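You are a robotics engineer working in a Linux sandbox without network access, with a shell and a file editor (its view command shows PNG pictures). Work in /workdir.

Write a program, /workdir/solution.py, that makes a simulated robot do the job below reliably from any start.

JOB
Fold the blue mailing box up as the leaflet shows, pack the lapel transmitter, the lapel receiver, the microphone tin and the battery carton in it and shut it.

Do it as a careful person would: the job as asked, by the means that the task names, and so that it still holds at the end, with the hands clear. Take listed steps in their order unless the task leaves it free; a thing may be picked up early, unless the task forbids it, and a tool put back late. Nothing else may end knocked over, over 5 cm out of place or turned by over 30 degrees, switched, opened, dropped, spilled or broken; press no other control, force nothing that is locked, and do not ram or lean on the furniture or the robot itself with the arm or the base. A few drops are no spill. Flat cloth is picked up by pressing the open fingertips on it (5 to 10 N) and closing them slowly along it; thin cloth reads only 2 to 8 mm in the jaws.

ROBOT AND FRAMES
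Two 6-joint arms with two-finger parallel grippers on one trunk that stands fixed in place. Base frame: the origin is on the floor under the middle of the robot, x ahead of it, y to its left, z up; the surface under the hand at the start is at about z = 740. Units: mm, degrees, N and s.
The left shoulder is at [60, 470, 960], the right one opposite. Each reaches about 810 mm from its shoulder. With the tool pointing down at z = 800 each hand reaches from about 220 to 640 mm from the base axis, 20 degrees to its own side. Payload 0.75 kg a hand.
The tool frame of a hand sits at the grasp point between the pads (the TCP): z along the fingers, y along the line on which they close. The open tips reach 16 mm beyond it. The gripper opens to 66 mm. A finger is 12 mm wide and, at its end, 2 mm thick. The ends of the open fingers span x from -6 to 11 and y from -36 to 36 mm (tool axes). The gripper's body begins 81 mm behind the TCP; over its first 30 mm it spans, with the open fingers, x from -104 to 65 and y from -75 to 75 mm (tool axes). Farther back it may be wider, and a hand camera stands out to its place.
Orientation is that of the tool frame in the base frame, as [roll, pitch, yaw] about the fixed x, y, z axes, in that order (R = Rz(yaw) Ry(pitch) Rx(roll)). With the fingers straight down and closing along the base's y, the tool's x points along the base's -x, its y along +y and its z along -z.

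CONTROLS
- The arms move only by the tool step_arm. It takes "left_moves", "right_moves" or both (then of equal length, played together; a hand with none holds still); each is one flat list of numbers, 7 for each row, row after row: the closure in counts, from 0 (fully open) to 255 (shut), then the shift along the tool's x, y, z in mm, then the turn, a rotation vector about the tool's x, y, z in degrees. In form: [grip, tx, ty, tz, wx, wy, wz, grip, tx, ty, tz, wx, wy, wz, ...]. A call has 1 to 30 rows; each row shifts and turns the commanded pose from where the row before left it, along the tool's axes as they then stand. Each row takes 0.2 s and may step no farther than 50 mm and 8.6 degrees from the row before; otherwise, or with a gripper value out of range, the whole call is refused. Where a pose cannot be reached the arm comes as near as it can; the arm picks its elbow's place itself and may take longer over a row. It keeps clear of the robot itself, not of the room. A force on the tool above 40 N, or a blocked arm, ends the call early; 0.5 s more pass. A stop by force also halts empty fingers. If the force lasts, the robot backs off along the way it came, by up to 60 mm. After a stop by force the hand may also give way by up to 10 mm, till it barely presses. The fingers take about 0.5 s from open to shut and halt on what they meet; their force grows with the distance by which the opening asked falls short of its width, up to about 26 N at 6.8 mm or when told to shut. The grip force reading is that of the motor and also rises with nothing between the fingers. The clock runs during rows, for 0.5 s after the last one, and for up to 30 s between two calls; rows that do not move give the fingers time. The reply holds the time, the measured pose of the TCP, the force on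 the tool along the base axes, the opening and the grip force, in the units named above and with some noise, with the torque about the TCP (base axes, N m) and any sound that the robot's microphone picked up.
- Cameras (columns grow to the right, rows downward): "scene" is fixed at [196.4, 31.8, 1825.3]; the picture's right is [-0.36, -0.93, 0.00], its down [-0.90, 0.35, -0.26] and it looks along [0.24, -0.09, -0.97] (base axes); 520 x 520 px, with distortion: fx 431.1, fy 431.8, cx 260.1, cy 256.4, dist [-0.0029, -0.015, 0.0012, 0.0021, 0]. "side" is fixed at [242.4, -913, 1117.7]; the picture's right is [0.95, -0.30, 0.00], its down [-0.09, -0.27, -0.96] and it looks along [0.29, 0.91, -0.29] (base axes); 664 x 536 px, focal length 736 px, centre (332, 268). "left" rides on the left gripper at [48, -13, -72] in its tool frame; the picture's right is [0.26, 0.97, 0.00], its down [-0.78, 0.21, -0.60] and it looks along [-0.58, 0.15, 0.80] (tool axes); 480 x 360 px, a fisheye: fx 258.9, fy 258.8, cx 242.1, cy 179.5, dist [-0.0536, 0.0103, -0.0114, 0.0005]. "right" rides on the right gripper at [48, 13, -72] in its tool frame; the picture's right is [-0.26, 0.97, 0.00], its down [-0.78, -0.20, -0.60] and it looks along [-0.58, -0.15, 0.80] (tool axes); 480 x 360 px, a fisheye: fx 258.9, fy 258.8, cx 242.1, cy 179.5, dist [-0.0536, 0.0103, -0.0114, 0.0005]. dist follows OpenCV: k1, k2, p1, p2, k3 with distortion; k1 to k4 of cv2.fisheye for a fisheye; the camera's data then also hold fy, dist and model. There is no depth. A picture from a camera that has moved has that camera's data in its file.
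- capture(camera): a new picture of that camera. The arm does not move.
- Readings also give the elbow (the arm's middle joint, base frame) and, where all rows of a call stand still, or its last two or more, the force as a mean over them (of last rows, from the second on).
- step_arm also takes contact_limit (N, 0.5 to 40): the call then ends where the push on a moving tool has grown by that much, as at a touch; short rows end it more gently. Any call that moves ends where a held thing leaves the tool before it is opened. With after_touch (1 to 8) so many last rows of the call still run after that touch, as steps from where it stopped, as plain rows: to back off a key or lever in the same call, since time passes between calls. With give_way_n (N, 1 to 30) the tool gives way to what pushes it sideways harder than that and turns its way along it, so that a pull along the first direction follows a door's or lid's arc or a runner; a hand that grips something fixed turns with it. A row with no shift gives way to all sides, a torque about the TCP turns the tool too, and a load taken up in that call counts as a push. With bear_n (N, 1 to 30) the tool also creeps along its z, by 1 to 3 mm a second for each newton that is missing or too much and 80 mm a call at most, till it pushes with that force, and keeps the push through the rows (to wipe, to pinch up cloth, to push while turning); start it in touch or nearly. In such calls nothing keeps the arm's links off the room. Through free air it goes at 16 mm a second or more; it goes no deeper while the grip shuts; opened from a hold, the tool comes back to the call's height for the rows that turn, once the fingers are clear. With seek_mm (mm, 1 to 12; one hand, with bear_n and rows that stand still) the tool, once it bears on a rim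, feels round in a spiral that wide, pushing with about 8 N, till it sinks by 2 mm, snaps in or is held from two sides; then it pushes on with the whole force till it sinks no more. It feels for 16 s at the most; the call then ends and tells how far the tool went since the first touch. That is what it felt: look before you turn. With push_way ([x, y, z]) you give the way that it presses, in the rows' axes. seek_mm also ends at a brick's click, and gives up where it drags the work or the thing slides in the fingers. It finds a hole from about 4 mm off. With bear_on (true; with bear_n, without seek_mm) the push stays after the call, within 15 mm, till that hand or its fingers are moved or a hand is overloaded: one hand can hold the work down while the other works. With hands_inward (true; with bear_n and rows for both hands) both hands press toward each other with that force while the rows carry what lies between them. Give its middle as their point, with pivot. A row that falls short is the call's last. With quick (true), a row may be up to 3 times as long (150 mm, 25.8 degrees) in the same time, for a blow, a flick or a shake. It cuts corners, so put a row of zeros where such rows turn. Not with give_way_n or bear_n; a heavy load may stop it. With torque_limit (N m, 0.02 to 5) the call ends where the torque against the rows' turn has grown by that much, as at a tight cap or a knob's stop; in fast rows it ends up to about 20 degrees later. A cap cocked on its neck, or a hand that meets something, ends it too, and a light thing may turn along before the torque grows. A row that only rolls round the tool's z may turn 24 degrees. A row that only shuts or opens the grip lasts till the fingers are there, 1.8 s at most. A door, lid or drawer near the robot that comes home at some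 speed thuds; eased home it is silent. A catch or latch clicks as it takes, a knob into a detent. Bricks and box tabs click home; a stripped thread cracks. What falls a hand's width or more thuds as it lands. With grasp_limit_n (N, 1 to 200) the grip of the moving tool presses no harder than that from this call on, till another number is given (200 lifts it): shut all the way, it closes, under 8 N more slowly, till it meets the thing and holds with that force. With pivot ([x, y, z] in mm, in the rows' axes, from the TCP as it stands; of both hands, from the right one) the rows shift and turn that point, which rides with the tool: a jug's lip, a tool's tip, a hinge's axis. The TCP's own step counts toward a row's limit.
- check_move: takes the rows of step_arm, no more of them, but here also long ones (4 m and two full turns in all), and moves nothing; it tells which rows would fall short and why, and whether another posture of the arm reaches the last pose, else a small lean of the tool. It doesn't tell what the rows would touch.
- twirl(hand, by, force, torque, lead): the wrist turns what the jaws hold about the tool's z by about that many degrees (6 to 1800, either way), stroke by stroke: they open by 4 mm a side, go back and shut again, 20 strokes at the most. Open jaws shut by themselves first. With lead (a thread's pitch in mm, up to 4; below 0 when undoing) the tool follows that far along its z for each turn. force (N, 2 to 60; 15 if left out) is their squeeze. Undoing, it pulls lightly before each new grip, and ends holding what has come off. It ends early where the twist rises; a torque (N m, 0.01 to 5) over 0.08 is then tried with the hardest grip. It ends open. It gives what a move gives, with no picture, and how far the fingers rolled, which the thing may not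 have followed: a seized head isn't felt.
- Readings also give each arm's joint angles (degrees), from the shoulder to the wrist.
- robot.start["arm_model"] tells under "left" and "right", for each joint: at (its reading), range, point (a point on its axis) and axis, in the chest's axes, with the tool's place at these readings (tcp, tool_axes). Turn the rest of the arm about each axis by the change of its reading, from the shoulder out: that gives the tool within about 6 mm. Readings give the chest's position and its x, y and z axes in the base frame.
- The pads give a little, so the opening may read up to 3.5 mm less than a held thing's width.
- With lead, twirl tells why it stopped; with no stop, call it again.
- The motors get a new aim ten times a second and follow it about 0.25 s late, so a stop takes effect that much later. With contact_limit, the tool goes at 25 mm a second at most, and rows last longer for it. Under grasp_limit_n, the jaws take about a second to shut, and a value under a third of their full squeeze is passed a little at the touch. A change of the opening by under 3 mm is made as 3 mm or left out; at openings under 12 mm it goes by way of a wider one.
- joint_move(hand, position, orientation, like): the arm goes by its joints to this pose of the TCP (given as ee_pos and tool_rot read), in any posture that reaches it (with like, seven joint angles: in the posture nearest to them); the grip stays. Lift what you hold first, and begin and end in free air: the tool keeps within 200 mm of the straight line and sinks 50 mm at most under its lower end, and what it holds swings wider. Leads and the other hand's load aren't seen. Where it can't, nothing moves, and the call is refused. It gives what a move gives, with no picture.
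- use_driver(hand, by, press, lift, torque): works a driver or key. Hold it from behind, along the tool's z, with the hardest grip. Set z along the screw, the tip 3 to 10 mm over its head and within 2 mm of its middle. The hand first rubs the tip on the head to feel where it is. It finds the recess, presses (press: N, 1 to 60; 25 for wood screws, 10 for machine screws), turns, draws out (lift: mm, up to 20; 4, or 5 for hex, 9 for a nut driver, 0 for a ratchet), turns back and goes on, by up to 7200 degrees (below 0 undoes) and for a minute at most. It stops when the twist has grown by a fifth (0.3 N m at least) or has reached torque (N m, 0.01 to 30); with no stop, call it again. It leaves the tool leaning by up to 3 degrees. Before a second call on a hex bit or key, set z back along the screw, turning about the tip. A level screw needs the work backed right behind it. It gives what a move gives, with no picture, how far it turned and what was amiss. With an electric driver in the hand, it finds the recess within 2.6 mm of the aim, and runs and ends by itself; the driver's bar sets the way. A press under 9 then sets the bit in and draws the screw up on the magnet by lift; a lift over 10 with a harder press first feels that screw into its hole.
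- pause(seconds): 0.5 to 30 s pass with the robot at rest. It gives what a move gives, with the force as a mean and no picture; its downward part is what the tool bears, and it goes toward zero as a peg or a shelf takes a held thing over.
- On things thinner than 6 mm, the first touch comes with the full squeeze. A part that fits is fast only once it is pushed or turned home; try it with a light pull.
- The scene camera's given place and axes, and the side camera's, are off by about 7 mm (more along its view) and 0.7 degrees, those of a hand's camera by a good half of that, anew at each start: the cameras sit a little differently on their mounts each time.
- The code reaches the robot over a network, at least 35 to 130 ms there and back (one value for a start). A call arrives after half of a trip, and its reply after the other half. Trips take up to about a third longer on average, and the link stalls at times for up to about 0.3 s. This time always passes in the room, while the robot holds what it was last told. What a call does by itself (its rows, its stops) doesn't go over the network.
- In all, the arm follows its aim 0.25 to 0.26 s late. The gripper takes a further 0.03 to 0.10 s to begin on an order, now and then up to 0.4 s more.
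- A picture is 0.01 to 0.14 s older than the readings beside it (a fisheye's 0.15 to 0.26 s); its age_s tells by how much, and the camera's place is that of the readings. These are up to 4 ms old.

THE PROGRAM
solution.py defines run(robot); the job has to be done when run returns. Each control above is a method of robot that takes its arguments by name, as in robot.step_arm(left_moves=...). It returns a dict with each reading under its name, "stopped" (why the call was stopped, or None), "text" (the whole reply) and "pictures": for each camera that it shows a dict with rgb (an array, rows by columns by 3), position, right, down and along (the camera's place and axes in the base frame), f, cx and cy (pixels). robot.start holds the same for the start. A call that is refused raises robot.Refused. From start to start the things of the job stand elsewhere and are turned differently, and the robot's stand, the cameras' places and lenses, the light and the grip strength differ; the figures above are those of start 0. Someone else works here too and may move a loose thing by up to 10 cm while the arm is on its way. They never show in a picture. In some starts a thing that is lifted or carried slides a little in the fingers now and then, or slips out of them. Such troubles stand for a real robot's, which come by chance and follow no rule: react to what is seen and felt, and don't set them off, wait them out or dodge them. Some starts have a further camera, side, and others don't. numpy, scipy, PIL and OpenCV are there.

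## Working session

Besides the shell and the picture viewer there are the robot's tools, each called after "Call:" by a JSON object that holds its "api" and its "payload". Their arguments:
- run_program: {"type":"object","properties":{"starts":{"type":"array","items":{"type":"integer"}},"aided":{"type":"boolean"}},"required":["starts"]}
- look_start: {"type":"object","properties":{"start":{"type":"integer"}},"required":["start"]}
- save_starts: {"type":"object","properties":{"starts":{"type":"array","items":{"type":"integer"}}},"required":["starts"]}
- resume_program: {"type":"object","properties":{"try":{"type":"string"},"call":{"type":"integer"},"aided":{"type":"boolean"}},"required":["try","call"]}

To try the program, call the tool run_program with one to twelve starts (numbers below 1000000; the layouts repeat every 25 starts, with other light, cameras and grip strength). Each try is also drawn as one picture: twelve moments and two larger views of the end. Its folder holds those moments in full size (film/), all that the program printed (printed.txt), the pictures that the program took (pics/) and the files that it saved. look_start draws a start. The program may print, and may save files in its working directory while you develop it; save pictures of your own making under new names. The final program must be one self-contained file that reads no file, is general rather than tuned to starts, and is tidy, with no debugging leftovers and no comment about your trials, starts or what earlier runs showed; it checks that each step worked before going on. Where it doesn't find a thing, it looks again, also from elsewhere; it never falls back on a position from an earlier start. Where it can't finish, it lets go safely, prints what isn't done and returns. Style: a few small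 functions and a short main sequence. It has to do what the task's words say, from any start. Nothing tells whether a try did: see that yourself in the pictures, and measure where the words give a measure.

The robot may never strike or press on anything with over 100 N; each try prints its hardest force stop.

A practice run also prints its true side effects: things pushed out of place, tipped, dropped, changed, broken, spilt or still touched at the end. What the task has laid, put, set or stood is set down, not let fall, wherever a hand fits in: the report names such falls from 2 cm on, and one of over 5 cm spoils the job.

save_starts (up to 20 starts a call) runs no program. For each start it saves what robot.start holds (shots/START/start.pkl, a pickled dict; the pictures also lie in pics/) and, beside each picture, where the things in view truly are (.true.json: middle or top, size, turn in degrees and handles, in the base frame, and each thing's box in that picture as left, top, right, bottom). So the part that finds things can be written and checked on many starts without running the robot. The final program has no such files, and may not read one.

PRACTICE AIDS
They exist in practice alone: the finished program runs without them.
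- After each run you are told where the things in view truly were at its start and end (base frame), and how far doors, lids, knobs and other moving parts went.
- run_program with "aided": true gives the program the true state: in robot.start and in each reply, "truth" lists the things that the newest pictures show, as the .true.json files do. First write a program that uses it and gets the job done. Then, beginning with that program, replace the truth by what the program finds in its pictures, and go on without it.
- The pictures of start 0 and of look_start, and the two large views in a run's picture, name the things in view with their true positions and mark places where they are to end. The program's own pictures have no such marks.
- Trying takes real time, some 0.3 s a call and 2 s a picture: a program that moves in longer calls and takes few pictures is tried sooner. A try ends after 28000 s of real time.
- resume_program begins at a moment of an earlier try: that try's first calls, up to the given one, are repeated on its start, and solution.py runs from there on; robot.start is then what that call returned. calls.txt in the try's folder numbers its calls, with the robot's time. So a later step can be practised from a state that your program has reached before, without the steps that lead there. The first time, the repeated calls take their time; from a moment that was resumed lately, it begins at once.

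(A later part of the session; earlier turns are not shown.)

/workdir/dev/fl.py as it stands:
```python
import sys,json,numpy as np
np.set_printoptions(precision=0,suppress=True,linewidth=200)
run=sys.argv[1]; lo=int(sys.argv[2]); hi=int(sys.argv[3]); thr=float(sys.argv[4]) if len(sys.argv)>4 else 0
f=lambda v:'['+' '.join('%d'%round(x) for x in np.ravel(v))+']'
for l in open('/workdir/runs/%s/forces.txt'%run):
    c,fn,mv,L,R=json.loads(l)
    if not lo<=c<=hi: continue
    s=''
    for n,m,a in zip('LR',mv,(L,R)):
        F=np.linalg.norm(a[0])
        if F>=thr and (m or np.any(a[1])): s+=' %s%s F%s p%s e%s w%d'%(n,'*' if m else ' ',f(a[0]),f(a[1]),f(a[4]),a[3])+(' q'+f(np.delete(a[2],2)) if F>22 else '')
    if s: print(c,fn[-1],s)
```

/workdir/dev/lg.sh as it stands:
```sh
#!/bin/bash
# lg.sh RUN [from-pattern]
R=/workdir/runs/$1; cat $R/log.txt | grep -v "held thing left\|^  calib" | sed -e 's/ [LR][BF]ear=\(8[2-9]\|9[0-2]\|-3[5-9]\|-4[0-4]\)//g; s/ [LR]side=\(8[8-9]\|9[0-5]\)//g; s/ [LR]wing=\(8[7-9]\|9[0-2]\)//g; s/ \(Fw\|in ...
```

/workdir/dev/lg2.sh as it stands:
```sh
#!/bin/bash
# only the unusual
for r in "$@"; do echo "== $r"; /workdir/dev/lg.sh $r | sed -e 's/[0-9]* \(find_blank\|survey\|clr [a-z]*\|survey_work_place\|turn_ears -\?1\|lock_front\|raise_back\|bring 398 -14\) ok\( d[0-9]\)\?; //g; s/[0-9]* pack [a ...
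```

Call:
{"api": "run_program", "payload": {"starts": [14,16,4,10,12,13,15,18], "aided": true}}

```text
start 14: the program ran to its end; ended at 1225 s after 558 calls; force stops 0; side effects: none; picture: runs/092_start14/film.png
truly, at the start (base frame, mm): blue mailing box middle [468.0, 45.0, 741.0], turned -178.0 degrees; lapel transmitter middle [453.0, -394.0, 750.0], turned -91.0 degrees; blue mailing box inside top [468.0, 43.0, 743.0], turned -178.0 degrees; lapel receiver middle [513.0, -314.0, 750.0], turned -76.0 degrees; microphone tin middle [589.0, 347.0, 749.0], turned 150.0 degrees; battery carton middle [370.0, 361.0, 748.0], turned 123.0 degrees; blue mailing box right lid wing middle [358.0, -174.0, 741.0], turned to 0.0 degrees (shut 90.0, open 0.0); blue mailing box right front ear middle [336.0, 147.0, 741.0], turned to -0.0 degrees (shut 90.0, open 0.0); blue mailing box right back ear middle [344.0, -68.0, 741.0], turned to 0.0 degrees (shut 90.0, open 0.0); blue mailing box right side middle [339.0, 40.0, 741.0], turned to 0.0 degrees (shut 90.0, open 0.0); blue mailing box front wall middle [463.0, 153.0, 741.0], turned to -0.0 degrees (shut 90.0, open 0.0); blue mailing box lid middle [475.0, -166.0, 741.0], turned to 0.0 degrees (shut 90.0, open 0.0); blue mailing box wall top middle [462.0, 183.0, 741.0], turned to -0.0 degrees (shut 90.0, open 0.0); blue mailing box inner wall middle [461.0, 212.0, 741.0], turned to -0.0 degrees (shut 90.0, open 0.0); blue mailing box back wall middle [472.0, -63.0, 741.0], turned to -0.0 degrees (shut 90.0, open 0.0); blue mailing box lid flap middle [479.0, -265.0, 741.0], turned to 0.0 degrees (shut 90.0, open 0.0)
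truly, at the end (base frame, mm): blue mailing box middle [411.0, 16.0, 741.0], turned -177.0 degrees; lapel transmitter middle [454.0, -6.0, 753.0], turned -85.0 degrees; blue mailing box inside top [411.0, 14.0, 743.0], turned -177.0 degrees; lapel receiver middle [367.0, -9.0, 753.0], turned -89.0 degrees; microphone tin middle [448.0, 53.0, 752.0], turned 81.0 degrees; battery carton middle [363.0, 43.0, 751.0], turned 91.0 degrees; blue mailing box right front ear middle [335.0, 91.0, 768.0], turned to 89.6 degrees (shut 90.0, open 0.0); blue mailing box wall top middle [407.0, 95.0, 794.0], turned to 91.0 degrees (shut 90.0, open 0.0); blue mailing box front wall middle [407.0, 98.0, 768.0], turned to 89.5 degrees (shut 90.0, open 0.0); blue mailing box inner wall middle [407.0, 91.0, 768.0], turned to 88.2 degrees (shut 90.0, open 0.0); blue mailing box lid flap middle [407.0, 86.0, 766.0], turned to 85.2 degrees (shut 90.0, open 0.0); blue mailing box right back ear middle [342.0, -65.0, 768.0], turned to 89.5 degrees (shut 90.0, open 0.0)
truly, parts that move: blue mailing box right lid wing turns from 90 (shut) to 0 (open) degrees: 0 at the start, 0 to 148.2 on the way, 88.1 at the end; blue mailing box right front ear turns from 90 (shut) to 0 (open) degrees: -0 at the start, -72.4 to 152.1 on the way, 89.6 at the end; blue mailing box right back ear turns from 90 (shut) to 0 (open) degrees: 0 at the start, -72.3 to 153 on the way, 89.5 at the end; blue mailing box right side turns from 90 (shut) to 0 (open) degrees: 0 at the start, 0 to 159.1 on the way, 89.9 at the end; blue mailing box front wall turns from 90 (shut) to 0 (open) degrees: -0 at the start, -0 to 90.5 on the way, 89.5 at the end; blue mailing box lid turns from 90 (shut) to 0 (open) degrees: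 0 at the start, -0.9 to 94.6 on the way, 94.6 at the end; blue mailing box wall top turns from 90 (shut) to 0 (open) degrees: -0 at the start, -0 to 97.4 on the way, 91 at the end; blue mailing box inner wall turns from 90 (shut) to 0 (open) degrees: -0 at the start, -0 to 99.7 on the way, 88.2 at the end

start 16: the program ran to its end; ended at 1285 s after 568 calls; force stops 0; side effects: none; picture: runs/092_start16/film.png
truly, at the start (base frame, mm): blue mailing box middle [479.0, 66.0, 741.0], turned 164.0 degrees; lapel transmitter middle [566.0, -394.0, 750.0], turned -9.0 degrees; blue mailing box inside top [479.0, 65.0, 743.0], turned 164.0 degrees; lapel receiver middle [376.0, -395.0, 750.0], turned -72.0 degrees; microphone tin middle [324.0, 358.0, 749.0], turned -9.0 degrees; battery carton middle [590.0, 309.0, 748.0], turned 67.0 degrees; blue mailing box right front ear middle [387.0, 206.0, 741.0], turned to -0.0 degrees (shut 90.0, open 0.0); blue mailing box right side middle [356.0, 103.0, 741.0], turned to 0.0 degrees (shut 90.0, open 0.0); blue mailing box front wall middle [510.0, 170.0, 741.0], turned to -0.0 degrees (shut 90.0, open 0.0); blue mailing box wall top middle [518.0, 199.0, 741.0], turned to -0.0 degrees (shut 90.0, open 0.0); blue mailing box inner wall middle [527.0, 227.0, 741.0], turned to -0.0 degrees (shut 90.0, open 0.0); blue mailing box right back ear middle [326.0, 0.0, 741.0], turned to 0.0 degrees (shut 90.0, open 0.0); blue mailing box right lid wing middle [306.0, -106.0, 741.0], turned to 0.0 degrees (shut 90.0, open 0.0); blue mailing box lid flap middle [392.0, -231.0, 741.0], turned to 0.0 degrees (shut 90.0, open 0.0); blue mailing box lid middle [419.0, -136.0, 741.0], turned to 0.0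 degrees (shut 90.0, open 0.0); blue mailing box back wall middle [449.0, -37.0, 741.0], turned to -0.0 degrees (shut 90.0, open 0.0)
truly, at the end (base frame, mm): blue mailing box middle [415.0, 18.0, 741.0], turned -179.0 degrees; lapel transmitter middle [458.0, -5.0, 753.0], turned -88.0 degrees; blue mailing box inside top [415.0, 16.0, 743.0], turned -179.0 degrees; lapel receiver middle [370.0, -8.0, 753.0], turned -88.0 degrees; microphone tin middle [452.0, 53.0, 752.0], turned -70.0 degrees; battery carton middle [368.0, 48.0, 751.0], turned 89.0 degrees; blue mailing box right front ear middle [342.0, 95.0, 768.0], turned to 89.6 degrees (shut 90.0, open 0.0); blue mailing box wall top middle [414.0, 96.0, 795.0], turned to 89.3 degrees (shut 90.0, open 0.0); blue mailing box front wall middle [414.0, 100.0, 768.0], turned to 89.5 degrees (shut 90.0, open 0.0); blue mailing box inner wall middle [414.0, 92.0, 769.0], turned to 90.0 degrees (shut 90.0, open 0.0); blue mailing box lid flap middle [414.0, 88.0, 766.0], turned to 85.1 degrees (shut 90.0, open 0.0)
truly, parts that move: blue mailing box right front ear turns from 90 (shut) to 0 (open) degrees: -0 at the start, -69.4 to 154.4 on the way, 89.6 at the end; blue mailing box right side turns from 90 (shut) to 0 (open) degrees: 0 at the start, 0 to 158.1 on the way, 89.7 at the end; blue mailing box front wall turns from 90 (shut) to 0 (open) degrees: -0 at the start, -0 to 90.6 on the way, 89.5 at the end; blue mailing box wall top turns from 90 (shut) to 0 (open) degrees: -0 at the start, -0 to 97.2 on the way, 89.3 at the end; blue mailing box inner wall turns from 90 (shut) to 0 (open) degrees: -0 at the start, -0 to 109.7 on the way, 90 at the end; blue mailing box right back ear turns from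 90 (shut) to 0 (open) degrees: 0 at the start, -69.4 to 153.4 on the way, 87.1 at the end; blue mailing box right lid wing turns from 90 (shut) to 0 (open) degrees: 0 at the start, 0 to 148.1 on the way, 88.1 at the end; blue mailing box lid flap turns from 90 (shut) to 0 (open) degrees: 0 at the start, 0 to 121.8 on the way, 85.1 at the end

start 4: the program ran to its end; ended at 1205 s after 540 calls; force stops 0; side effects: none; picture: runs/092_start4/film.png
truly, at the start (base frame, mm): blue mailing box middle [380.0, -31.0, 741.0], turned 20.0 degrees; lapel transmitter middle [582.0, -278.0, 750.0], turned 11.0 degrees; blue mailing box inside top [380.0, -29.0, 743.0], turned 20.0 degrees; lapel receiver middle [617.0, -388.0, 750.0], turned -92.0 degrees; microphone tin middle [431.0, 357.0, 749.0], turned 63.0 degrees; battery carton middle [626.0, 308.0, 748.0], turned -44.0 degrees; blue mailing box front wall middle [417.0, -133.0, 741.0], turned to -0.0 degrees (shut 90.0, open 0.0); blue mailing box wall top middle [428.0, -161.0, 741.0], turned to -0.0 degrees (shut 90.0, open 0.0); blue mailing box inner wall middle [438.0, -188.0, 741.0], turned to -0.0 degrees (shut 90.0, open 0.0); blue mailing box left front ear middle [297.0, -176.0, 741.0], turned to -0.0 degrees (shut 90.0, open 0.0); blue mailing box right lid wing middle [418.0, 211.0, 741.0], turned to 0.0 degrees (shut 90.0, open 0.0); blue mailing box lid middle [308.0, 168.0, 741.0], turned to -0.0 degrees (shut 90.0, open 0.0); blue mailing box left side middle [260.0, -75.0, 741.0], turned to 0.0 degrees (shut 90.0, open 0.0); blue mailing box right back ear middle [464.0, 114.0, 741.0], turned to 0.0 degrees (shut 90.0, open 0.0); blue mailing box lid flap middle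 [275.0, 260.0, 741.0], turned to 0.0 degrees (shut 90.0, open 0.0); blue mailing box back wall middle [343.0, 71.0, 741.0], turned to -0.0 degrees (shut 90.0, open 0.0)
truly, at the end (base frame, mm): blue mailing box middle [412.0, -23.0, 741.0], turned -1.0 degrees; lapel transmitter middle [456.0, -46.0, 753.0], turned -91.0 degrees; blue mailing box inside top [412.0, -21.0, 743.0], turned -1.0 degrees; lapel receiver middle [369.0, -47.0, 753.0], turned -90.0 degrees; microphone tin middle [452.0, 12.0, 752.0], turned -6.0 degrees; battery carton middle [371.0, 8.0, 751.0], turned -91.0 degrees; blue mailing box left front ear middle [339.0, -100.0, 768.0], turned to 89.6 degrees (shut 90.0, open 0.0); blue mailing box wall top middle [411.0, -101.0, 795.0], turned to 90.2 degrees (shut 90.0, open 0.0); blue mailing box front wall middle [411.0, -105.0, 768.0], turned to 89.5 degrees (shut 90.0, open 0.0); blue mailing box inner wall middle [411.0, -98.0, 768.0], turned to 89.0 degrees (shut 90.0, open 0.0); blue mailing box lid flap middle [411.0, -93.0, 766.0], turned to 85.2 degrees (shut 90.0, open 0.0)
truly, parts that move: blue mailing box front wall turns from 90 (shut) to 0 (open) degrees: -0 at the start, -0 to 90.5 on the way, 89.5 at the end; blue mailing box wall top turns from 90 (shut) to 0 (open) degrees: -0 at the start, -0 to 97.7 on the way, 90.2 at the end; blue mailing box inner wall turns from 90 (shut) to 0 (open) degrees: -0 at the start, -0 to 99.6 on the way, 89 at the end; blue mailing box left front ear turns from 90 (shut) to 0 (open) degrees: -0 at the start, -71.3 to 153.9 on the way, 89.6 at the end; blue mailing box right lid wing turns from 90 (shut) to 0 (open) degrees: 0 at the start, 0 to 157.7 on the way, 88.1 at the end;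 blue mailing box lid turns from 90 (shut) to 0 (open) degrees: -0 at the start, -1 to 94.6 on the way, 94.6 at the end; blue mailing box left side turns from 90 (shut) to 0 (open) degrees: 0 at the start, 0 to 158.7 on the way, 89.7 at the end; blue mailing box right back ear turns from 90 (shut) to 0 (open) degrees: 0 at the start, -71.5 to 152.8 on the way, 89.5 at the end

start 10: the program ran to its end; ended at 1132 s after 515 calls; force stops 0; side effects: none; picture: runs/092_start10/film.png
truly, at the start (base frame, mm): blue mailing box middle [388.0, -31.0, 741.0], turned 1.0 degrees; lapel transmitter middle [514.0, -312.0, 750.0], turned -90.0 degrees; blue mailing box inside top [388.0, -30.0, 743.0], turned 1.0 degrees; lapel receiver middle [383.0, -343.0, 750.0], turned -22.0 degrees; microphone tin middle [565.0, 422.0, 749.0], turned -160.0 degrees; battery carton middle [548.0, 304.0, 748.0], turned 34.0 degrees; blue mailing box front wall middle [389.0, -140.0, 741.0], turned to -0.0 degrees (shut 90.0, open 0.0); blue mailing box left lid wing middle [268.0, 182.0, 741.0], turned to 0.0 degrees (shut 90.0, open 0.0); blue mailing box lid middle [385.0, 180.0, 741.0], turned to 0.0 degrees (shut 90.0, open 0.0); blue mailing box back wall middle [387.0, 77.0, 741.0], turned to -0.0 degrees (shut 90.0, open 0.0); blue mailing box wall top middle [390.0, -170.0, 741.0], turned to -0.0 degrees (shut 90.0, open 0.0); blue mailing box left back ear middle [259.0, 74.0, 741.0], turned to 0.0 degrees (shut 90.0, open 0.0); blue mailing box left front ear middle [261.0, -141.0, 741.0], turned to -0.0 degrees (shut 90.0, open 0.0); blue mailing box inner wall middle [390.0, -199.0, 741.0], turned to -0.0 degrees (shut 90.0, open 0.0);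 blue mailing box left side middle [260.0, -33.0, 741.0], turned to 0.0 degrees (shut 90.0, open 0.0); blue mailing box lid flap middle [384.0, 278.0, 741.0], turned to 0.0 degrees (shut 90.0, open 0.0)
truly, at the end (base frame, mm): blue mailing box middle [416.0, -28.0, 741.0], turned -1.0 degrees; lapel transmitter middle [458.0, -51.0, 753.0], turned -91.0 degrees; blue mailing box inside top [416.0, -27.0, 743.0], turned -1.0 degrees; lapel receiver middle [375.0, -52.0, 753.0], turned -90.0 degrees; microphone tin middle [452.0, 6.0, 752.0], turned 118.0 degrees; battery carton middle [370.0, 4.0, 751.0], turned 87.0 degrees; blue mailing box left front ear middle [343.0, -106.0, 768.0], turned to 89.6 degrees (shut 90.0, open 0.0); blue mailing box wall top middle [415.0, -107.0, 795.0], turned to 89.5 degrees (shut 90.0, open 0.0); blue mailing box front wall middle [415.0, -110.0, 768.0], turned to 89.5 degrees (shut 90.0, open 0.0); blue mailing box inner wall middle [415.0, -103.0, 768.0], turned to 89.7 degrees (shut 90.0, open 0.0); blue mailing box lid flap middle [415.0, -99.0, 766.0], turned to 85.2 degrees (shut 90.0, open 0.0)
truly, parts that move: blue mailing box front wall turns from 90 (shut) to 0 (open) degrees: -0 at the start, -0 to 90.5 on the way, 89.5 at the end; blue mailing box left lid wing turns from 90 (shut) to 0 (open) degrees: 0 at the start, 0 to 148 on the way, 88.1 at the end; blue mailing box lid turns from 90 (shut) to 0 (open) degrees: 0 at the start, -0.9 to 94.7 on the way, 94.6 at the end; blue mailing box back wall turns from 90 (shut) to 0 (open) degrees: -0 at the start, -0.1 to 90.5 on the way, 87.8 at the end; blue mailing box wall top turns from 90 (shut) to 0 (open) degrees: -0 at the start, -0 to 97 on the way,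 89.5 at the end; blue mailing box left back ear turns from 90 (shut) to 0 (open) degrees: 0 at the start, -73.1 to 152 on the way, 89.5 at the end; blue mailing box left front ear turns from 90 (shut) to 0 (open) degrees: -0 at the start, -73.2 to 150.8 on the way, 89.6 at the end; blue mailing box inner wall turns from 90 (shut) to 0 (open) degrees: -0 at the start, -0 to 108.9 on the way, 89.7 at the end

start 12: the program ran to its end; ended at 750 s after 339 calls; force stops 8, the hardest at 50 N; side effects: none; picture: runs/092_start12/film.png
truly, at the start (base frame, mm): blue mailing box middle [438.0, -47.0, 741.0], turned -15.0 degrees; lapel transmitter middle [385.0, -338.0, 750.0], turned -3.0 degrees; blue mailing box inside top [438.0, -45.0, 743.0], turned -15.0 degrees; lapel receiver middle [473.0, -421.0, 750.0], turned -102.0 degrees; microphone tin middle [313.0, 323.0, 749.0], turned -106.0 degrees; battery carton middle [470.0, 432.0, 748.0], turned -41.0 degrees; blue mailing box left back ear middle [342.0, 90.0, 741.0], turned to 0.0 degrees (shut 90.0, open 0.0); blue mailing box left lid wing middle [379.0, 191.0, 741.0], turned to 0.0 degrees (shut 90.0, open 0.0); blue mailing box left side middle [314.0, -14.0, 741.0], turned to 0.0 degrees (shut 90.0, open 0.0); blue mailing box back wall middle [466.0, 58.0, 741.0], turned to -0.0 degrees (shut 90.0, open 0.0); blue mailing box inner wall middle [395.0, -209.0, 741.0], turned to -0.0 degrees (shut 90.0, open 0.0); blue mailing box wall top middle [402.0, -180.0, 741.0], turned to -0.0 degrees (shut 90.0, open 0.0); blue mailing box front wall middle [410.0, -152.0, 741.0], turned to -0.0 degrees (shut 90.0, open 0.0); blue mailing box lid middle [492.0, 157.0, 741.0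], turned to 0.0 degrees (shut 90.0, open 0.0); blue mailing box left front ear middle [286.0, -118.0, 741.0], turned to -0.0 degrees (shut 90.0, open 0.0); blue mailing box right front ear middle [534.0, -184.0, 741.0], turned to -0.0 degrees (shut 90.0, open 0.0)
truly, at the end (base frame, mm): blue mailing box middle [431.0, -75.0, 741.0], turned 0.0 degrees; lapel transmitter middle [348.0, -442.0, 750.0], turned -53.0 degrees; blue mailing box inside top [431.0, -73.0, 743.0], turned 0.0 degrees; lapel receiver middle [473.0, -421.0, 750.0], turned -102.0 degrees; microphone tin middle [365.0, 437.0, 749.0], turned -114.0 degrees; battery carton middle [470.0, 432.0, 748.0], turned -41.0 degrees; blue mailing box lid flap middle [431.0, 235.0, 742.0], turned to 0.2 degrees (shut 90.0, open 0.0); blue mailing box wall top middle [431.0, -197.0, 779.0], turned to 53.3 degrees (shut 90.0, open 0.0); blue mailing box left front ear middle [360.0, -154.0, 767.0], turned to 87.8 degrees (shut 90.0, open 0.0); blue mailing box inner wall middle [431.0, -173.0, 794.0], turned to 61.6 degrees (shut 90.0, open 0.0); blue mailing box left lid wing middle [313.0, 139.0, 742.0], turned to 0.2 degrees (shut 90.0, open 0.0); blue mailing box front wall middle [431.0, -177.0, 759.0], turned to 40.5 degrees (shut 90.0, open 0.0); blue mailing box lid middle [431.0, 136.0, 741.0], turned to -0.0 degrees (shut 90.0, open 0.0); blue mailing box left side middle [330.0, -75.0, 768.0], turned to 91.2 degrees (shut 90.0, open 0.0); blue mailing box right front ear middle [503.0, -154.0, 768.0], turned to 87.5 degrees (shut 90.0, open 0.0)
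truly, parts that move: blue mailing box left back ear turns from 90 (shut) to 0 (open) degrees: 0 at the start, -63.6 to 150.2 on the way, 85.6 at the end; blue mailing box left lid wing turns from 90 (shut) to 0 (open) degrees: 0 at the start, 0 to 0.2 on the way, 0.2 at the end; blue mailing box left side turns from 90 (shut) to 0 (open) degrees: 0 at the start, 0 to 156.3 on the way, 91.2 at the end; blue mailing box back wall turns from 90 (shut) to 0 (open) degrees: -0 at the start, -0.2 to 0.9 on the way, 0 at the end; blue mailing box inner wall turns from 90 (shut) to 0 (open) degrees: -0 at the start, -0 to 110.3 on the way, 61.6 at the end; blue mailing box wall top turns from 90 (shut) to 0 (open) degrees: -0 at the start, -0 to 97.1 on the way, 53.3 at the end; blue mailing box front wall turns from 90 (shut) to 0 (open) degrees: -0 at the start, -0 to 90 on the way, 40.5 at the end; blue mailing box lid turns from 90 (shut) to 0 (open) degrees: 0 at the start, -0.1 to 0.1 on the way, -0 at the end
Stopped: stopped in row 5 (right hand): the force on the tool passed its limit at 49 N (the readings are from after the stop); the commanded pose is now the measured one. Not done: lock its tabs, fold the back wall up, fold the lid's wings, fold the lid's flap, set the box ready for packing, pack the lapel transmitter, pack the lapel receiver, pack the microphone tin, pack the battery carton, shut the lid.

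start 13: the program ran to its end; ended at 1136 s after 517 calls; force stops 0; side effects: none; picture: runs/092_start13/film.png
truly, at the start (base frame, mm): blue mailing box middle [452.0, 107.0, 741.0], turned 154.0 degrees; lapel transmitter middle [563.0, -224.0, 750.0], turned 60.0 degrees; blue mailing box inside top [451.0, 105.0, 743.0], turned 154.0 degrees; lapel receiver middle [399.0, -309.0, 750.0], turned 68.0 degrees; microphone tin middle [367.0, 455.0, 749.0], turned -19.0 degrees; battery carton middle [581.0, 460.0, 748.0], turned 91.0 degrees; blue mailing box lid middle [360.0, -84.0, 741.0], turned to 0.0 degrees (shut 90.0, open 0.0); blue mailing box back wall middle [405.0, 9.0, 741.0], turned to -0.0 degrees (shut 90.0, open 0.0); blue mailing box right lid wing middle [253.0, -36.0, 741.0], turned to 0.0 degrees (shut 90.0, open 0.0); blue mailing box right back ear middle [290.0, 65.0, 741.0], turned to 0.0 degrees (shut 90.0, open 0.0); blue mailing box lid flap middle [317.0, -172.0, 741.0], turned to 0.0 degrees (shut 90.0, open 0.0); blue mailing box left lid wing middle [464.0, -137.0, 741.0], turned to 0.0 degrees (shut 90.0, open 0.0); blue mailing box left back ear middle [520.0, -46.0, 741.0], turned to 0.0 degrees (shut 90.0, open 0.0); blue mailing box right front ear middle [383.0, 259.0, 741.0], turned to -0.0 degrees (shut 90.0, open 0.0); blue mailing box right side middle [336.0, 162.0, 741.0], turned to 0.0 degrees (shut 90.0, open 0.0); blue mailing box front wall middle [499.0, 204.0, 741.0], turned to -0.0 degrees (shut 90.0, open 0.0)
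truly, at the end (base frame, mm): blue mailing box middle [410.0, 23.0, 741.0], turned -179.0 degrees; lapel transmitter middle [443.0, -1.0, 753.0], turned 90.0 degrees; blue mailing box inside top [410.0, 21.0, 743.0], turned -179.0 degrees; lapel receiver middle [361.0, -4.0, 753.0], turned 90.0 degrees; microphone tin middle [446.0, 59.0, 752.0], turned -105.0 degrees; battery carton middle [367.0, 56.0, 751.0], turned 91.0 degrees; blue mailing box right front ear middle [337.0, 100.0, 768.0], turned to 89.6 degrees (shut 90.0, open 0.0); blue mailing box wall top middle [409.0, 101.0, 795.0], turned to 89.2 degrees (shut 90.0, open 0.0); blue mailing box front wall middle [409.0, 105.0, 768.0], turned to 89.5 degrees (shut 90.0, open 0.0); blue mailing box inner wall middle [409.0, 98.0, 769.0], turned to 90.1 degrees (shut 90.0, open 0.0); blue mailing box lid flap middle [409.0, 93.0, 766.0], turned to 85.1 degrees (shut 90.0, open 0.0)
truly, parts that move: blue mailing box lid turns from 90 (shut) to 0 (open) degrees: 0 at the start, -1 to 94.7 on the way, 94.7 at the end; blue mailing box back wall turns from 90 (shut) to 0 (open) degrees: -0 at the start, -0.1 to 90.5 on the way, 87.7 at the end; blue mailing box right lid wing turns from 90 (shut) to 0 (open) degrees: 0 at the start, 0 to 148.7 on the way, 88.4 at the end; blue mailing box right back ear turns from 90 (shut) to 0 (open) degrees: 0 at the start, -69 to 156.5 on the way, 89.5 at the end; blue mailing box lid flap turns from 90 (shut) to 0 (open) degrees: 0 at the start, 0 to 118.3 on the way, 85.1 at the end; blue mailing box left lid wing turns from 90 (shut) to 0 (open) degrees: 0 at the start, 0 to 159 on the way, 89.7 at the end; blue mailing box left back ear turns from 90 (shut) to 0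 (open) degrees: 0 at the start, -72 to 150.4 on the way, 84.5 at the end; blue mailing box right front ear turns from 90 (shut) to 0 (open) degrees: -0 at the start, -69.1 to 152.6 on the way, 89.6 at the end

start 15: the program ran to its end; ended at 1149 s after 495 calls; force stops 0; side effects: none; picture: runs/092_start15/film.png
truly, at the start (base frame, mm): blue mailing box middle [444.0, -81.0, 741.0], turned 17.0 degrees; lapel transmitter middle [522.0, -424.0, 750.0], turned -85.0 degrees; blue mailing box inside top [444.0, -79.0, 743.0], turned 17.0 degrees; lapel receiver middle [412.0, -380.0, 750.0], turned -82.0 degrees; microphone tin middle [267.0, 292.0, 749.0], turned 91.0 degrees; battery carton middle [409.0, 385.0, 748.0], turned -128.0 degrees; blue mailing box lid middle [384.0, 121.0, 741.0], turned to 0.0 degrees (shut 90.0, open 0.0); blue mailing box left lid wing middle [270.0, 91.0, 741.0], turned to 0.0 degrees (shut 90.0, open 0.0); blue mailing box lid flap middle [355.0, 216.0, 741.0], turned to 0.0 degrees (shut 90.0, open 0.0); blue mailing box left side middle [322.0, -118.0, 741.0], turned to 0.0 degrees (shut 90.0, open 0.0); blue mailing box back wall middle [413.0, 23.0, 741.0], turned to -0.0 degrees (shut 90.0, open 0.0); blue mailing box left front ear middle [353.0, -221.0, 741.0], turned to -0.0 degrees (shut 90.0, open 0.0); blue mailing box left back ear middle [291.0, -15.0, 741.0], turned to 0.0 degrees (shut 90.0, open 0.0); blue mailing box right lid wing middle [495.0, 158.0, 741.0], turned to 0.0 degrees (shut 90.0, open 0.0); blue mailing box front wall middle [476.0, -185.0, 741.0], turned to -0.0 degrees (shut 90.0, open 0.0); blue mailing box wall top middle [484.0, -213.0, 741.0], turned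 to -0.0 degrees (shut 90.0, open 0.0)
truly, at the end (base frame, mm): blue mailing box middle [418.0, -27.0, 741.0], turned 0.0 degrees; lapel transmitter middle [463.0, -53.0, 753.0], turned -89.0 degrees; blue mailing box inside top [418.0, -25.0, 743.0], turned 0.0 degrees; lapel receiver middle [375.0, -52.0, 753.0], turned -92.0 degrees; microphone tin middle [453.0, 10.0, 752.0], turned 40.0 degrees; battery carton middle [370.0, 6.0, 751.0], turned -91.0 degrees; blue mailing box left front ear middle [346.0, -105.0, 768.0], turned to 89.6 degrees (shut 90.0, open 0.0); blue mailing box wall top middle [418.0, -105.0, 795.0], turned to 89.7 degrees (shut 90.0, open 0.0); blue mailing box front wall middle [418.0, -109.0, 768.0], turned to 89.5 degrees (shut 90.0, open 0.0); blue mailing box inner wall middle [418.0, -102.0, 768.0], turned to 89.5 degrees (shut 90.0, open 0.0); blue mailing box lid flap middle [418.0, -97.0, 766.0], turned to 85.1 degrees (shut 90.0, open 0.0)
truly, parts that move: blue mailing box lid turns from 90 (shut) to 0 (open) degrees: 0 at the start, -1.4 to 94.7 on the way, 94.7 at the end; blue mailing box left lid wing turns from 90 (shut) to 0 (open) degrees: 0 at the start, 0 to 146.2 on the way, 88.1 at the end; blue mailing box lid flap turns from 90 (shut) to 0 (open) degrees: 0 at the start, 0 to 120.6 on the way, 85.1 at the end; blue mailing box left side turns from 90 (shut) to 0 (open) degrees: 0 at the start, 0 to 157.1 on the way, 89.8 at the end; blue mailing box back wall turns from 90 (shut) to 0 (open) degrees: -0 at the start, -0.1 to 90.5 on the way, 87.7 at the end; blue mailing box left front ear turns from 90 (shut) to 0 (open) degrees: -0 at the start, -66.2 to 153.3 on the way, 89.6 at the end; blue mailing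 box left back ear turns from 90 (shut) to 0 (open) degrees: 0 at the start, -66.2 to 154.6 on the way, 89.5 at the end; blue mailing box right lid wing turns from 90 (shut) to 0 (open) degrees: 0 at the start, 0 to 159.1 on the way, 88.8 at the end

start 18: the program ran to its end; ended at 1261 s after 566 calls; force stops 0; side effects: none; picture: runs/092_start18/film.png
truly, at the start (base frame, mm): blue mailing box middle [438.0, 66.0, 741.0], turned -6.0 degrees; lapel transmitter middle [564.0, -338.0, 750.0], turned -118.0 degrees; blue mailing box inside top [439.0, 68.0, 743.0], turned -6.0 degrees; lapel receiver middle [270.0, -272.0, 750.0], turned -46.0 degrees; microphone tin middle [294.0, 415.0, 749.0], turned -38.0 degrees; battery carton middle [497.0, 513.0, 748.0], turned -133.0 degrees; blue mailing box lid middle [462.0, 276.0, 741.0], turned to 0.0 degrees (shut 90.0, open 0.0); blue mailing box lid flap middle [473.0, 374.0, 741.0], turned to 0.0 degrees (shut 90.0, open 0.0); blue mailing box left lid wing middle [345.0, 292.0, 741.0], turned to 0.0 degrees (shut 90.0, open 0.0); blue mailing box back wall middle [450.0, 174.0, 741.0], turned to -0.0 degrees (shut 90.0, open 0.0); blue mailing box right lid wing middle [579.0, 266.0, 741.0], turned to 0.0 degrees (shut 90.0, open 0.0); blue mailing box left back ear middle [323.0, 187.0, 741.0], turned to 0.0 degrees (shut 90.0, open 0.0); blue mailing box left front ear middle [299.0, -27.0, 741.0], turned to -0.0 degrees (shut 90.0, open 0.0); blue mailing box right back ear middle [578.0, 159.0, 741.0], turned to 0.0 degrees (shut 90.0, open 0.0); blue mailing box inner wall middle [420.0, -101.0, 741.0], turned to -0.0 degrees (shut 90.0, open 0.0); blue mailing box wall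 top middle [423.0, -71.0, 741.0], turned to -0.0 degrees (shut 90.0, open 0.0)
truly, at the end (base frame, mm): blue mailing box middle [383.0, -156.0, 741.0], turned -13.0 degrees; lapel transmitter middle [414.0, -187.0, 753.0], turned -103.0 degrees; blue mailing box inside top [383.0, -154.0, 743.0], turned -13.0 degrees; lapel receiver middle [333.0, -171.0, 753.0], turned -102.0 degrees; microphone tin middle [433.0, -121.0, 752.0], turned -122.0 degrees; battery carton middle [349.0, -111.0, 751.0], turned -103.0 degrees; blue mailing box wall top middle [365.0, -233.0, 795.0], turned to 89.0 degrees (shut 90.0, open 0.0); blue mailing box left front ear middle [294.0, -216.0, 768.0], turned to 89.6 degrees (shut 90.0, open 0.0); blue mailing box front wall middle [364.0, -236.0, 768.0], turned to 89.5 degrees (shut 90.0, open 0.0); blue mailing box inner wall middle [366.0, -229.0, 769.0], turned to 90.2 degrees (shut 90.0, open 0.0); blue mailing box right front ear middle [436.0, -249.0, 768.0], turned to 89.6 degrees (shut 90.0, open 0.0); blue mailing box left side middle [283.0, -133.0, 768.0], turned to 89.4 degrees (shut 90.0, open 0.0); blue mailing box lid flap middle [398.0, -91.0, 950.0], turned to 23.0 degrees (shut 90.0, open 0.0); blue mailing box right side middle [482.0, -179.0, 768.0], turned to 89.6 degrees (shut 90.0, open 0.0); blue mailing box left lid wing middle [304.0, -59.0, 856.0], turned to 86.2 degrees (shut 90.0, open 0.0); blue mailing box lid middle [404.0, -61.0, 858.0], turned to 51.4 degrees (shut 90.0, open 0.0)
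truly, parts that move: blue mailing box lid turns from 90 (shut) to 0 (open) degrees: 0 at the start, -1 to 88.8 on the way, 51.4 at the end; blue mailing box lid flap turns from 90 (shut) to 0 (open) degrees: 0 at the start, 0 to 120.7 on the way, 23 at the end; blue mailing box left lid wing turns from 90 (shut) to 0 (open) degrees: 0 at the start, 0 to 145.3 on the way, 86.2 at the end; blue mailing box back wall turns from 90 (shut) to 0 (open) degrees: -0 at the start, -0.1 to 90.5 on the way, 51.7 at the end; blue mailing box right lid wing turns from 90 (shut) to 0 (open) degrees: 0 at the start, 0 to 159.7 on the way, 87.9 at the end; blue mailing box left back ear turns from 90 (shut) to 0 (open) degrees: 0 at the start, -68.6 to 152.2 on the way, 86.9 at the end; blue mailing box left front ear turns from 90 (shut) to 0 (open) degrees: -0 at the start, -68.6 to 151.1 on the way, 89.6 at the end; blue mailing box right back ear turns from 90 (shut) to 0 (open) degrees: 0 at the start, -71 to 151.4 on the way, 87 at the end
```

```bash
cd /workdir; dev/lg2.sh 092_start14 092_start16 092_start4 092_start10 092_start13 092_start15; for r in 12 18; do echo == $r; awk '/roll_front|> .* shut/{p=1} p' runs/092_start$r/log.txt | grep -v "^< ok\|placed" | cut -c1-230 | tail -32; done
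```

```text
== 092_start14
59 clr tin; TROUBLE 67 the tin is not in the fingers') [467, 47] -178; 75 clr tin; TROUBLE 83 the tin is not in the fingers') [467, 47] -178; 143 side 1 ok L8; 182 side -1 ok L6; 218 turn_ears -1 ok  Lside=87; 261 roll_front; 290 click; ok; 342 wing 1 ok L10; 387 wing -1 ok L5; 422 flap ok L5  flap=60; [-3 4] [-5 5] [-3 3] [-7 3] 522 shut; 543 t 89 73 111; 545 t 87 78 110; 547 t 87 82 108; ok  flap=85; 
== 092_start16
127 side 1 ok L9; 162 side -1 ok L6; 198 turn_ears -1 ok  Rside=87; 241 roll_front; 289 click; ok; 322 wing 1 ok L10; 362 wing -1 ok L5; 397 flap; covered flap 0.99; TROUBLE 423 the flap has not stayed folded') [431, 134] 177 flap=3; 427 flap ok L4 L4  flap=60; [-3 5] 477 pack receiver; spot scene transmitter 0.44 NOT FOUND; TROUBLE 489 something lies where the receiver is to go') [406, 10] 179; 493 pack receiver; spot scene transmitter 0.42 NOT FOUND; off [-6 4]; ok; 506 pack tin; spot scene transmitter 0.37 NOT FOUND; spot scene receiver 0.65 [443 -10 3] err [83 3 4]; off [-4 3]; ok; 519 pack carton; spot scene transmitter 0.36 NOT FOUND; spot scene receiver 0.62 [443 -10 3] err [83 3 4]; spot scene tin 0.74 [443 50 -47.6] err [-1 6 0]; off [-5 3]; ok  Bw=2; 532 shut; 553 t 90 69 101; 555 t 88 78 100; 557 t 87 82 97; ok  flap=85; 
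== 092_start4
122 side 1 ok L10; 158 side -1 ok L6; 242 roll_front; 271 click; ok; 323 wing 1 ok L9; 362 wing -1 ok L6; 398 flap ok L4; 435 pack transmitter; TROUBLE 444 the transmitter is not in the fingers') [406, -15] 1; [-0 -2] [-3 -2] [-3 -2] [-2 -2] 504 shut; 525 t 90 68 104; 527 t 88 77 104; 529 t 87 82 104; ok  flap=85; 
== 092_start10
59 clr tin; spot scene receiver 0.36 NOT FOUND; ok; 71 clr carton; spot scene receiver 0.36 NOT FOUND; ok; 117 side 1 ok L10; 153 side -1 ok L6; 208 turn_ears 1 ok  Rside=87; 232 roll_front; 277 click; ok; 315 wing 1 ok L9; 354 wing -1 ok L5; 389 flap ok L4  flap=60; 421 pack transmitter; spot scene receiver 0.36 NOT FOUND; off [-3 -2]; ok; 434 pack receiver; spot scene receiver 0.36 NOT FOUND; spot left receiver 0.32 NOT FOUND; off [0 -2]; ok; [-5 -4] [-6 -1] 479 shut; 500 t 90 67 106; 502 t 89 74 108; 504 t 88 79 106; ok  flap=85; 
== 092_start13
59 clr tin; spot scene receiver 0.67 [348 -435 141] err [5 0 1]; ok; 60 clr carton; spot scene receiver 0.67 [349 -436 141] err [6 -1 1]; ok; 111 side 1 ok L9; 151 side -1 ok L5; 186 turn_ears -1 ok  Rside=87; 205 turn_ears 1 ok  Rside=87; 234 roll_front; 282 click; ok; 315 wing 1 ok L9; 354 wing -1 ok L6; 390 flap ok L6; 429 pack transmitter; spot scene receiver 0.67 [348 -433 141] err [5 2 1]; off [-12 6]; ok; 442 pack receiver; spot scene receiver 0.67 [348 -433 141] err [5 2 1]; off [-10 4]; ok; [-7 5] [-2 6] 481 shut; 502 t 90 65 96; 504 t 90 69 101; 506 t 89 78 100; ok  flap=85; 
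== 092_start15
100 side 1 ok L8; 139 side -1 ok L4; 173 turn_ears -1 ok  Lside=86; 192 turn_ears 1 ok  Lside=87; 216 roll_front; 252 click; ok; 296 wing 1 ok L9; 335 wing -1 ok L4; 369 flap ok L5  flap=60; 396 bring 398 -14 ok  Lwing=86; [0 -4] [-3 -4] [-7 -2] [-8 -2] 459 shut; 480 t 88 77 98; 482 t 87 81 96; 484 t 87 84 92; ok  flap=85; 
== 12
> 218 roll_front
!! call 239 {'stopped in row 30 (right hand)': 'the held thing left the tool; the commanded pose is now the measured one'} stopped in row 30 (right hand): the held thing left the tool; the commanded pose
  covered front 0.71
TROUBLE 274 Trouble('the front has not stayed folded') [425.0, -77.0] -1.0 Fw=52 inw=65 LFear=88 Lside=90 RFear=88 wtop=51
> 278 roll_front
> 279 lock_front
!! call 285 {'stopped in row 8 (right hand)': 'the force on the tool passed its limit at 49 N (the readings are from after stopped in row 8 (right hand): the force on the tool passed its limit at 49 N (t
!! call 286 {'stopped in row 5 (right hand)': 'the force on the tool passed its limit at 47 N (the readings are from after stopped in row 5 (right hand): the force on the tool passed its limit at 47 N (t
TROUBLE 286 Trouble('stopped in row 5 (right hand): the force on the tool passed its limit at 47 N (the readings are from after the stop); the commanded pose is n [426.0, -77.0] -1.0 Fw=51 inw=65 LBear=85 LFear=88 Lside=90 RBear=8
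> 294 lock_front
!! call 300 {'stopped in row 8 (right hand)': 'the force on the tool passed its limit at 50 N (the readings are from after stopped in row 8 (right hand): the force on the tool passed its limit at 50 N (t
!! call 301 {'stopped in row 5 (right hand)': 'the force on the tool passed its limit at 47 N (the readings are from after stopped in row 5 (right hand): the force on the tool passed its limit at 47 N (t
TROUBLE 301 Trouble('stopped in row 5 (right hand): the force on the tool passed its limit at 47 N (the readings are from after the stop); the commanded pose is n [427.0, -76.0] -1.0 Fw=46 inw=57 LBear=85 LFear=88 Lside=91 RBear=8
> 309 lock_front
!! call 315 {'stopped in row 8 (right hand)': 'the force on the tool passed its limit at 48 N (the readings are from after stopped in row 8 (right hand): the force on the tool passed its limit at 48 N (t
!! call 316 {'stopped in row 5 (right hand)': 'the force on the tool passed its limit at 45 N (the readings are from after stopped in row 5 (right hand): the force on the tool passed its limit at 45 N (t
TROUBLE 316 Trouble('stopped in row 5 (right hand): the force on the tool passed its limit at 45 N (the readings are from after the stop); the commanded pose is n [429.0, -76.0] 0.0 Fw=41 inw=60 LBear=85 LFear=88 Lside=91 RBear=87
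> 324 lock_front
!! call 330 {'stopped in row 8 (right hand)': 'the force on the tool passed its limit at 49 N (the readings are from after stopped in row 8 (right hand): the force on the tool passed its limit at 49 N (t
!! call 331 {'stopped in row 5 (right hand)': 'the force on the tool passed its limit at 49 N (the readings are from after stopped in row 5 (right hand): the force on the tool passed its limit at 49 N (t
TROUBLE 331 Trouble('stopped in row 5 (right hand): the force on the tool passed its limit at 49 N (the readings are from after the stop); the commanded pose is n [430.0, -76.0] 0.0 Fw=40 inw=60 LBear=85 LFear=88 Lside=91 RBear=87
== 18
> 225 roll_front
!! call 271 {'heard': 'click, click'} None
> 276 lock_front
> 276 raise_back
> 300 raise_wing 1
> 340 raise_wing -1
> 375 raise_flap
  covered flap 0.99
TROUBLE 402 Trouble('the flap has not stayed folded') [432.0, -137.0] 1.0 Fw=90 inw=90 LFear=90 Lwing=86 Lside=90 RFear=90 wtop=89
> 406 raise_flap
> 439 bring 398 -14
> 450 pack lapel transmitter
  spot scene receiver 0.44 NOT FOUND  
> 463 pack lapel receiver
  spot scene receiver 0.44 NOT FOUND  
  spot left receiver 0.30 NOT FOUND  
  spot right receiver 0.55 [ 388. -533.   -3.] err [ 0.  0. -2.]
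  spot right receiver 0.72 [ 387. -530.   -3.] err [-1.  3. -2.]
> 482 pack microphone tin
> 495 pack battery carton
> 508 shut
529 tuck B/L/F 90 63 93 w 88 88 [416.0, -38.0] 0 | [ 2. 11. 91.] e [ 1.  0. 10.] | [ -2. -74.  60.] e [-2. -8. -3.]
531 tuck B/L/F 90 63 93 w 88 88 [417.0, -38.0] 0 | [ 2. 11. 91.] e [ 2.  1. 13.] | [ -2. -75.  60.] e [-2. -8. -3.]
533 tuck B/L/F 90 68 98 w 88 88 [417.0, -39.0] 0 | [ 2.  8. 85.] e [ 2. -0. 12.] | [ -3. -75.  60.] e [-2. -7. -3.]
TROUBLE 540 Trouble('the lid does not go down') [417.0, -39.0] -1.0 Bw=90 Fw=90 inw=91 LFear=90 Lwing=88 lid=68 flap=98 RFear=90 Rwing=88 wtop=88
> 544 shut
TROUBLE 549 Trouble('the box has moved') [418.0, -40.0] -1.0 Fw=90 inw=91 LBear=87 LFear=90 Lside=90 lid=54 RBear=87 RFear=90 Rside=90 wtop=88
> 553 shut
```

```bash
cd /workdir; python3 dev/fl.py 092_start12 226 275 | cut -c1-170; grep -n "roll_front" -B3 runs/092_start12/log.txt | cut -c1-200 | head; ls runs/092_start12/pics | grep png | tail -32 | tr '\n' ' '; ls runs/092_start12/film
```

```text
227 _tm  L* F[-4 11 2] p[0 0 0] e[1 -2 -1] w2 R* F[-4 -1 5] p[0 0 0] e[0 -1 -1] w0
228 _tm  L* F[6 -11 -4] p[0 0 0] e[1 -1 -1] w2
229 _tm  R* F[0 -6 -6] p[0 0 0] e[3 -6 -2] w0
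230 _tm  L* F[-9 22 20] p[0 0 -10] e[2 4 -1] w2 q[61 54 60 20 42 -36]
231 _tm  L  F[-5 13 16] p[0 0 -10] e[3 2 -1] w2 R* F[2 -3 -6] p[0 3 1] e[0 -1 1] w0
232 _tm  L* F[2 -3 -4] p[0 0 0] e[2 -1 2] w2 R* F[5 2 -6] p[0 0 0] e[-1 -1 -2] w0
233 _tm  L* F[8 -12 -2] p[0 0 0] e[1 -2 -1] w39
234 _tm  L* F[2 -3 3] p[0 0 0] e[1 0 0] w0
235 _tm  L* F[-5 7 25] p[0 0 -17] e[-1 0 1] w0 q[48 49 81 54 19 -67]
237 _tm  L  F[-5 7 26] p[0 0 -17] e[0 0 1] w0 q[48 49 81 53 19 -67] R* F[-6 -2 3] p[0 0 0] e[-1 -2 -2] w0
238 _tm  L  F[-6 6 25] p[0 0 -17] e[0 0 1] w0 q[48 49 81 53 18 -67] R* F[-7 -6 2] p[0 2 0] e[0 -1 -1] w48
239 _tm  L  F[-2 2 4] p[0 0 -17] e[0 0 2] w0 R* F[2 2 0] p[0 -1 -2] e[-1 1 -2] w26
240 _tm  L* F[-6 7 25] p[0 0 -17] e[1 0 0] w0 q[48 49 81 54 18 -68] R* F[-5 -5 2] p[0 -1 -2] e[-1 0 -2] w25
241 _tm  L  F[-6 6 25] p[0 0 -17] e[1 0 0] w0 q[48 49 81 54 18 -68] R* F[-5 -6 3] p[0 0 0] e[-1 2 1] w35
242 _tm  L  F[-5 6 24] p[0 0 -17] e[1 0 0] w0 q[48 49 81 54 18 -68] R* F[1 2 4] p[0 0 -2] e[-2 3 -1] w35
243 _tm  L  F[-5 6 25] p[0 0 -17] e[1 0 0] w0 q[48 49 81 54 18 -68] R* F[7 9 -9] p[0 0 0] e[-2 2 -2] w21
244 _tm  L  F[-6 5 24] p[0 0 -17] e[1 0 0] w0 q[48 49 81 54 18 -68] R* F[9 12 -7] p[0 0 0] e[-2 3 -2] w15
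245 _tm  L  F[-4 5 24] p[0 0 -17] e[1 0 0] w0 q[48 49 81 54 18 -68] R* F[7 8 -7] p[0 0 0] e[-1 0 -1] w19
246 _tm  L  F[-4 5 24] p[0 0 -17] e[1 -1 1] w0 q[48 49 81 54 18 -68] R* F[6 7 -2] p[0 0 0] e[-2 1 0] w12
247 _tm  L  F[-4 5 24] p[0 0 -17] e[1 -1 1] w0 q[48 49 81 54 18 -68] R* F[5 6 -5] p[0 0 0] e[-1 -1 0] w17
248 _tm  L  F[-4 4 24] p[0 0 -17] e[1 -1 1] w0 q[48 49 81 54 18 -68] R* F[7 8 0] p[0 0 0] e[-2 0 0] w10
249 _tm  L  F[-5 3 25] p[0 0 -17] e[1 -1 1] w0 q[48 49 81 54 18 -68] R* F[6 7 -4] p[0 0 0] e[0 -2 0] w14
250 _tm  L  F[-4 5 24] p[0 0 -17] e[1 -1 1] w0 q[48 49 81 54 18 -68] R* F[5 6 0] p[0 0 0] e[-1 -2 0] w8
251 _tm  L  F[-3 3 24] p[0 0 -17] e[1 -1 1] w0 q[48 49 81 54 18 -68] R* F[5 5 -4] p[0 0 0] e[-1 -2 0] w12
252 _tm  L  F[-4 4 25] p[0 0 -17] e[1 -1 0] w0 q[48 49 81 54 18 -68] R* F[5 8 0] p[0 0 0] e[-1 -2 0] w8
253 _tm  L  F[-4 4 24] p[0 0 -17] e[1 -1 0] w0 q[48 49 81 54 18 -68] R* F[2 2 -4] p[0 0 0] e[-1 -2 0] w12
254 _tm  L  F[-3 4 23] p[0 0 -17] e[1 -1 1] w0 q[48 49 81 54 18 -68] R* F[7 7 0] p[0 0 0] e[-2 -2 0] w8
255 _tm  L  F[-4 3 24] p[0 0 -17] e[1 -1 1] w0 q[48 49 81 54 18 -68] R* F[1 4 -3] p[0 0 0] e[-2 -2 1] w12
256 _tm  L  F[-4 3 24] p[0 0 -17] e[1 -1 1] w0 q[48 49 81 54 18 -68] R* F[6 7 0] p[0 0 0] e[-2 -2 1] w8
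257 _tm  L  F[-4 4 24] p[0 0 -17] e[1 -2 1] w0 q[48 49 81 54 18 -68] R* F[-2 1 -4] p[0 0 0] e[-2 -2 1] w12
258 _tm  L  F[-3 2 23] p[0 0 -17] e[1 -2 1] w0 q[48 49 81 54 18 -68] R* F[6 8 0] p[0 0 0] e[-2 -2 2] w8
259 _tm  L  F[-3 2 23] p[0 0 -17] e[1 -2 1] w0 q[48 49 81 54 18 -68] R* F[2 3 -3] p[0 0 0] e[-2 -2 2] w12
260 _tm  L  F[-4 3 24] p[0 0 -17] e[1 -2 1] w0 q[48 49 81 54 18 -68] R* F[0 2 0] p[0 0 0] e[-2 -2 2] w8
261 _tm  L  F[-4 3 24] p[0 0 -17] e[1 -2 1] w0 q[48 49 81 54 18 -68] R* F[0 2 -2] p[0 0 0] e[-2 -2 2] w12
262 _tm  L  F[-4 2 24] p[0 0 -17] e[1 -2 1] w0 q[48 49 81 54 18 -68] R* F[4 4 -3] p[0 0 0] e[-1 -2 1] w30
263 _tm  L  F[-2 3 23] p[0 0 -17] e[1 -2 1] w0 q[48 49 81 54 18 -68] R* F[0 0 -5] p[0 0 0] e[0 -1 -1] w30
264 _tm  L  F[-4 3 24] p[0 0 -17] e[1 -2 1] w0 q[48 49 81 54 18 -68] R* F[6 5 -3] p[0 0 0] e[0 -3 0] w50
265 _tm  L  F[-2 1 22] p[0 0 -17] e[1 -2 0] w0 q[48 49 81 54 18 -68] R* F[1 1 37] p[0 0 -23] e[1 -4 1] w49 q[43 36 85 -6 58 132]
266 _tm  L  F[-3 2 24] p[0 0 -17] e[1 -2 1] w0 q[48 49 81 54 18 -68] R* F[-1 0 -5] p[0 0 0] e[0 -3 -2] w50
267 _tm  L  F[-3 2 24] p[0 0 -17] e[1 -2 1] w0 q[48 49 81 54 18 -68] R* F[5 3 1] p[0 0 0] e[-2 0 -1] w50
269 _tm  L  F[-2 3 22] p[0 0 -17] e[1 -2 1] w0 q[48 49 81 54 18 -68] R* F[3 2 2] p[0 0 0] e[-2 -1 -1] w50
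270 _tm  L* F[3 -3 -6] p[0 0 0] e[2 2 -2] w0
271 _tm  L* F[6 0 1] p[0 0 0] e[-1 1 -3] w0
273 _tm  L* F[3 0 -2] p[0 0 0] e[-3 2 -3] w0
275 _tm  R* F[6 2 2] p[0 0 0] e[-1 -1 -1] w65
39-< ok 30s d0 [441.0, -76.0] -2.0 LBear=-35 LFear=88 Lside=86 RBear=-39 RFear=82 Rside=88
40-> 189 turn_ears 1
41-< ok 45s d2 [427.0, -27.0] 0.0 LBear=86 LFear=87 Lside=88 RBear=88 RFear=82 Rside=87
42:> 218 roll_front
43-!! call 239 {'stopped in row 30 (right hand)': 'the held thing left the tool; the commanded pose is now the measured one'} stopped in row 30 (right hand): the held thing left the tool; the commande
44-  covered front 0.71
45-TROUBLE 274 Trouble('the front has not stayed folded') [425.0, -77.0] -1.0 Fw=52 inw=65 LFear=88 Lside=90 RFear=88 wtop=51
46:> 278 roll_front
122_scene.png 124_scene.png 127_scene.png 144_scene.png 161_scene.png 162_scene.png 167_scene.png 170_scene.png 181_scene.png 197_scene.png 198_scene.png 201_scene.png 215_right.png 219_scene.png 224_scene.png 229_scene.png 232_scene.png 245_left.png 249_scene.png 254_scene.png 256_scene.png 266_scene.png 306_scene.png 311_scene.png 312_scene.png 315_scene.png 327_scene.png 330_scene.png 342_scene.png 345_scene.png 357_scene.png 360_scene.png 00_0s.png
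01_49s.png
02_109s.png
03_148s.png
04_218s.png
05_348s.png
06_397s.png
07_497s.png
08_569s.png
09_621s.png
10_718s.png
11_750s.png
```

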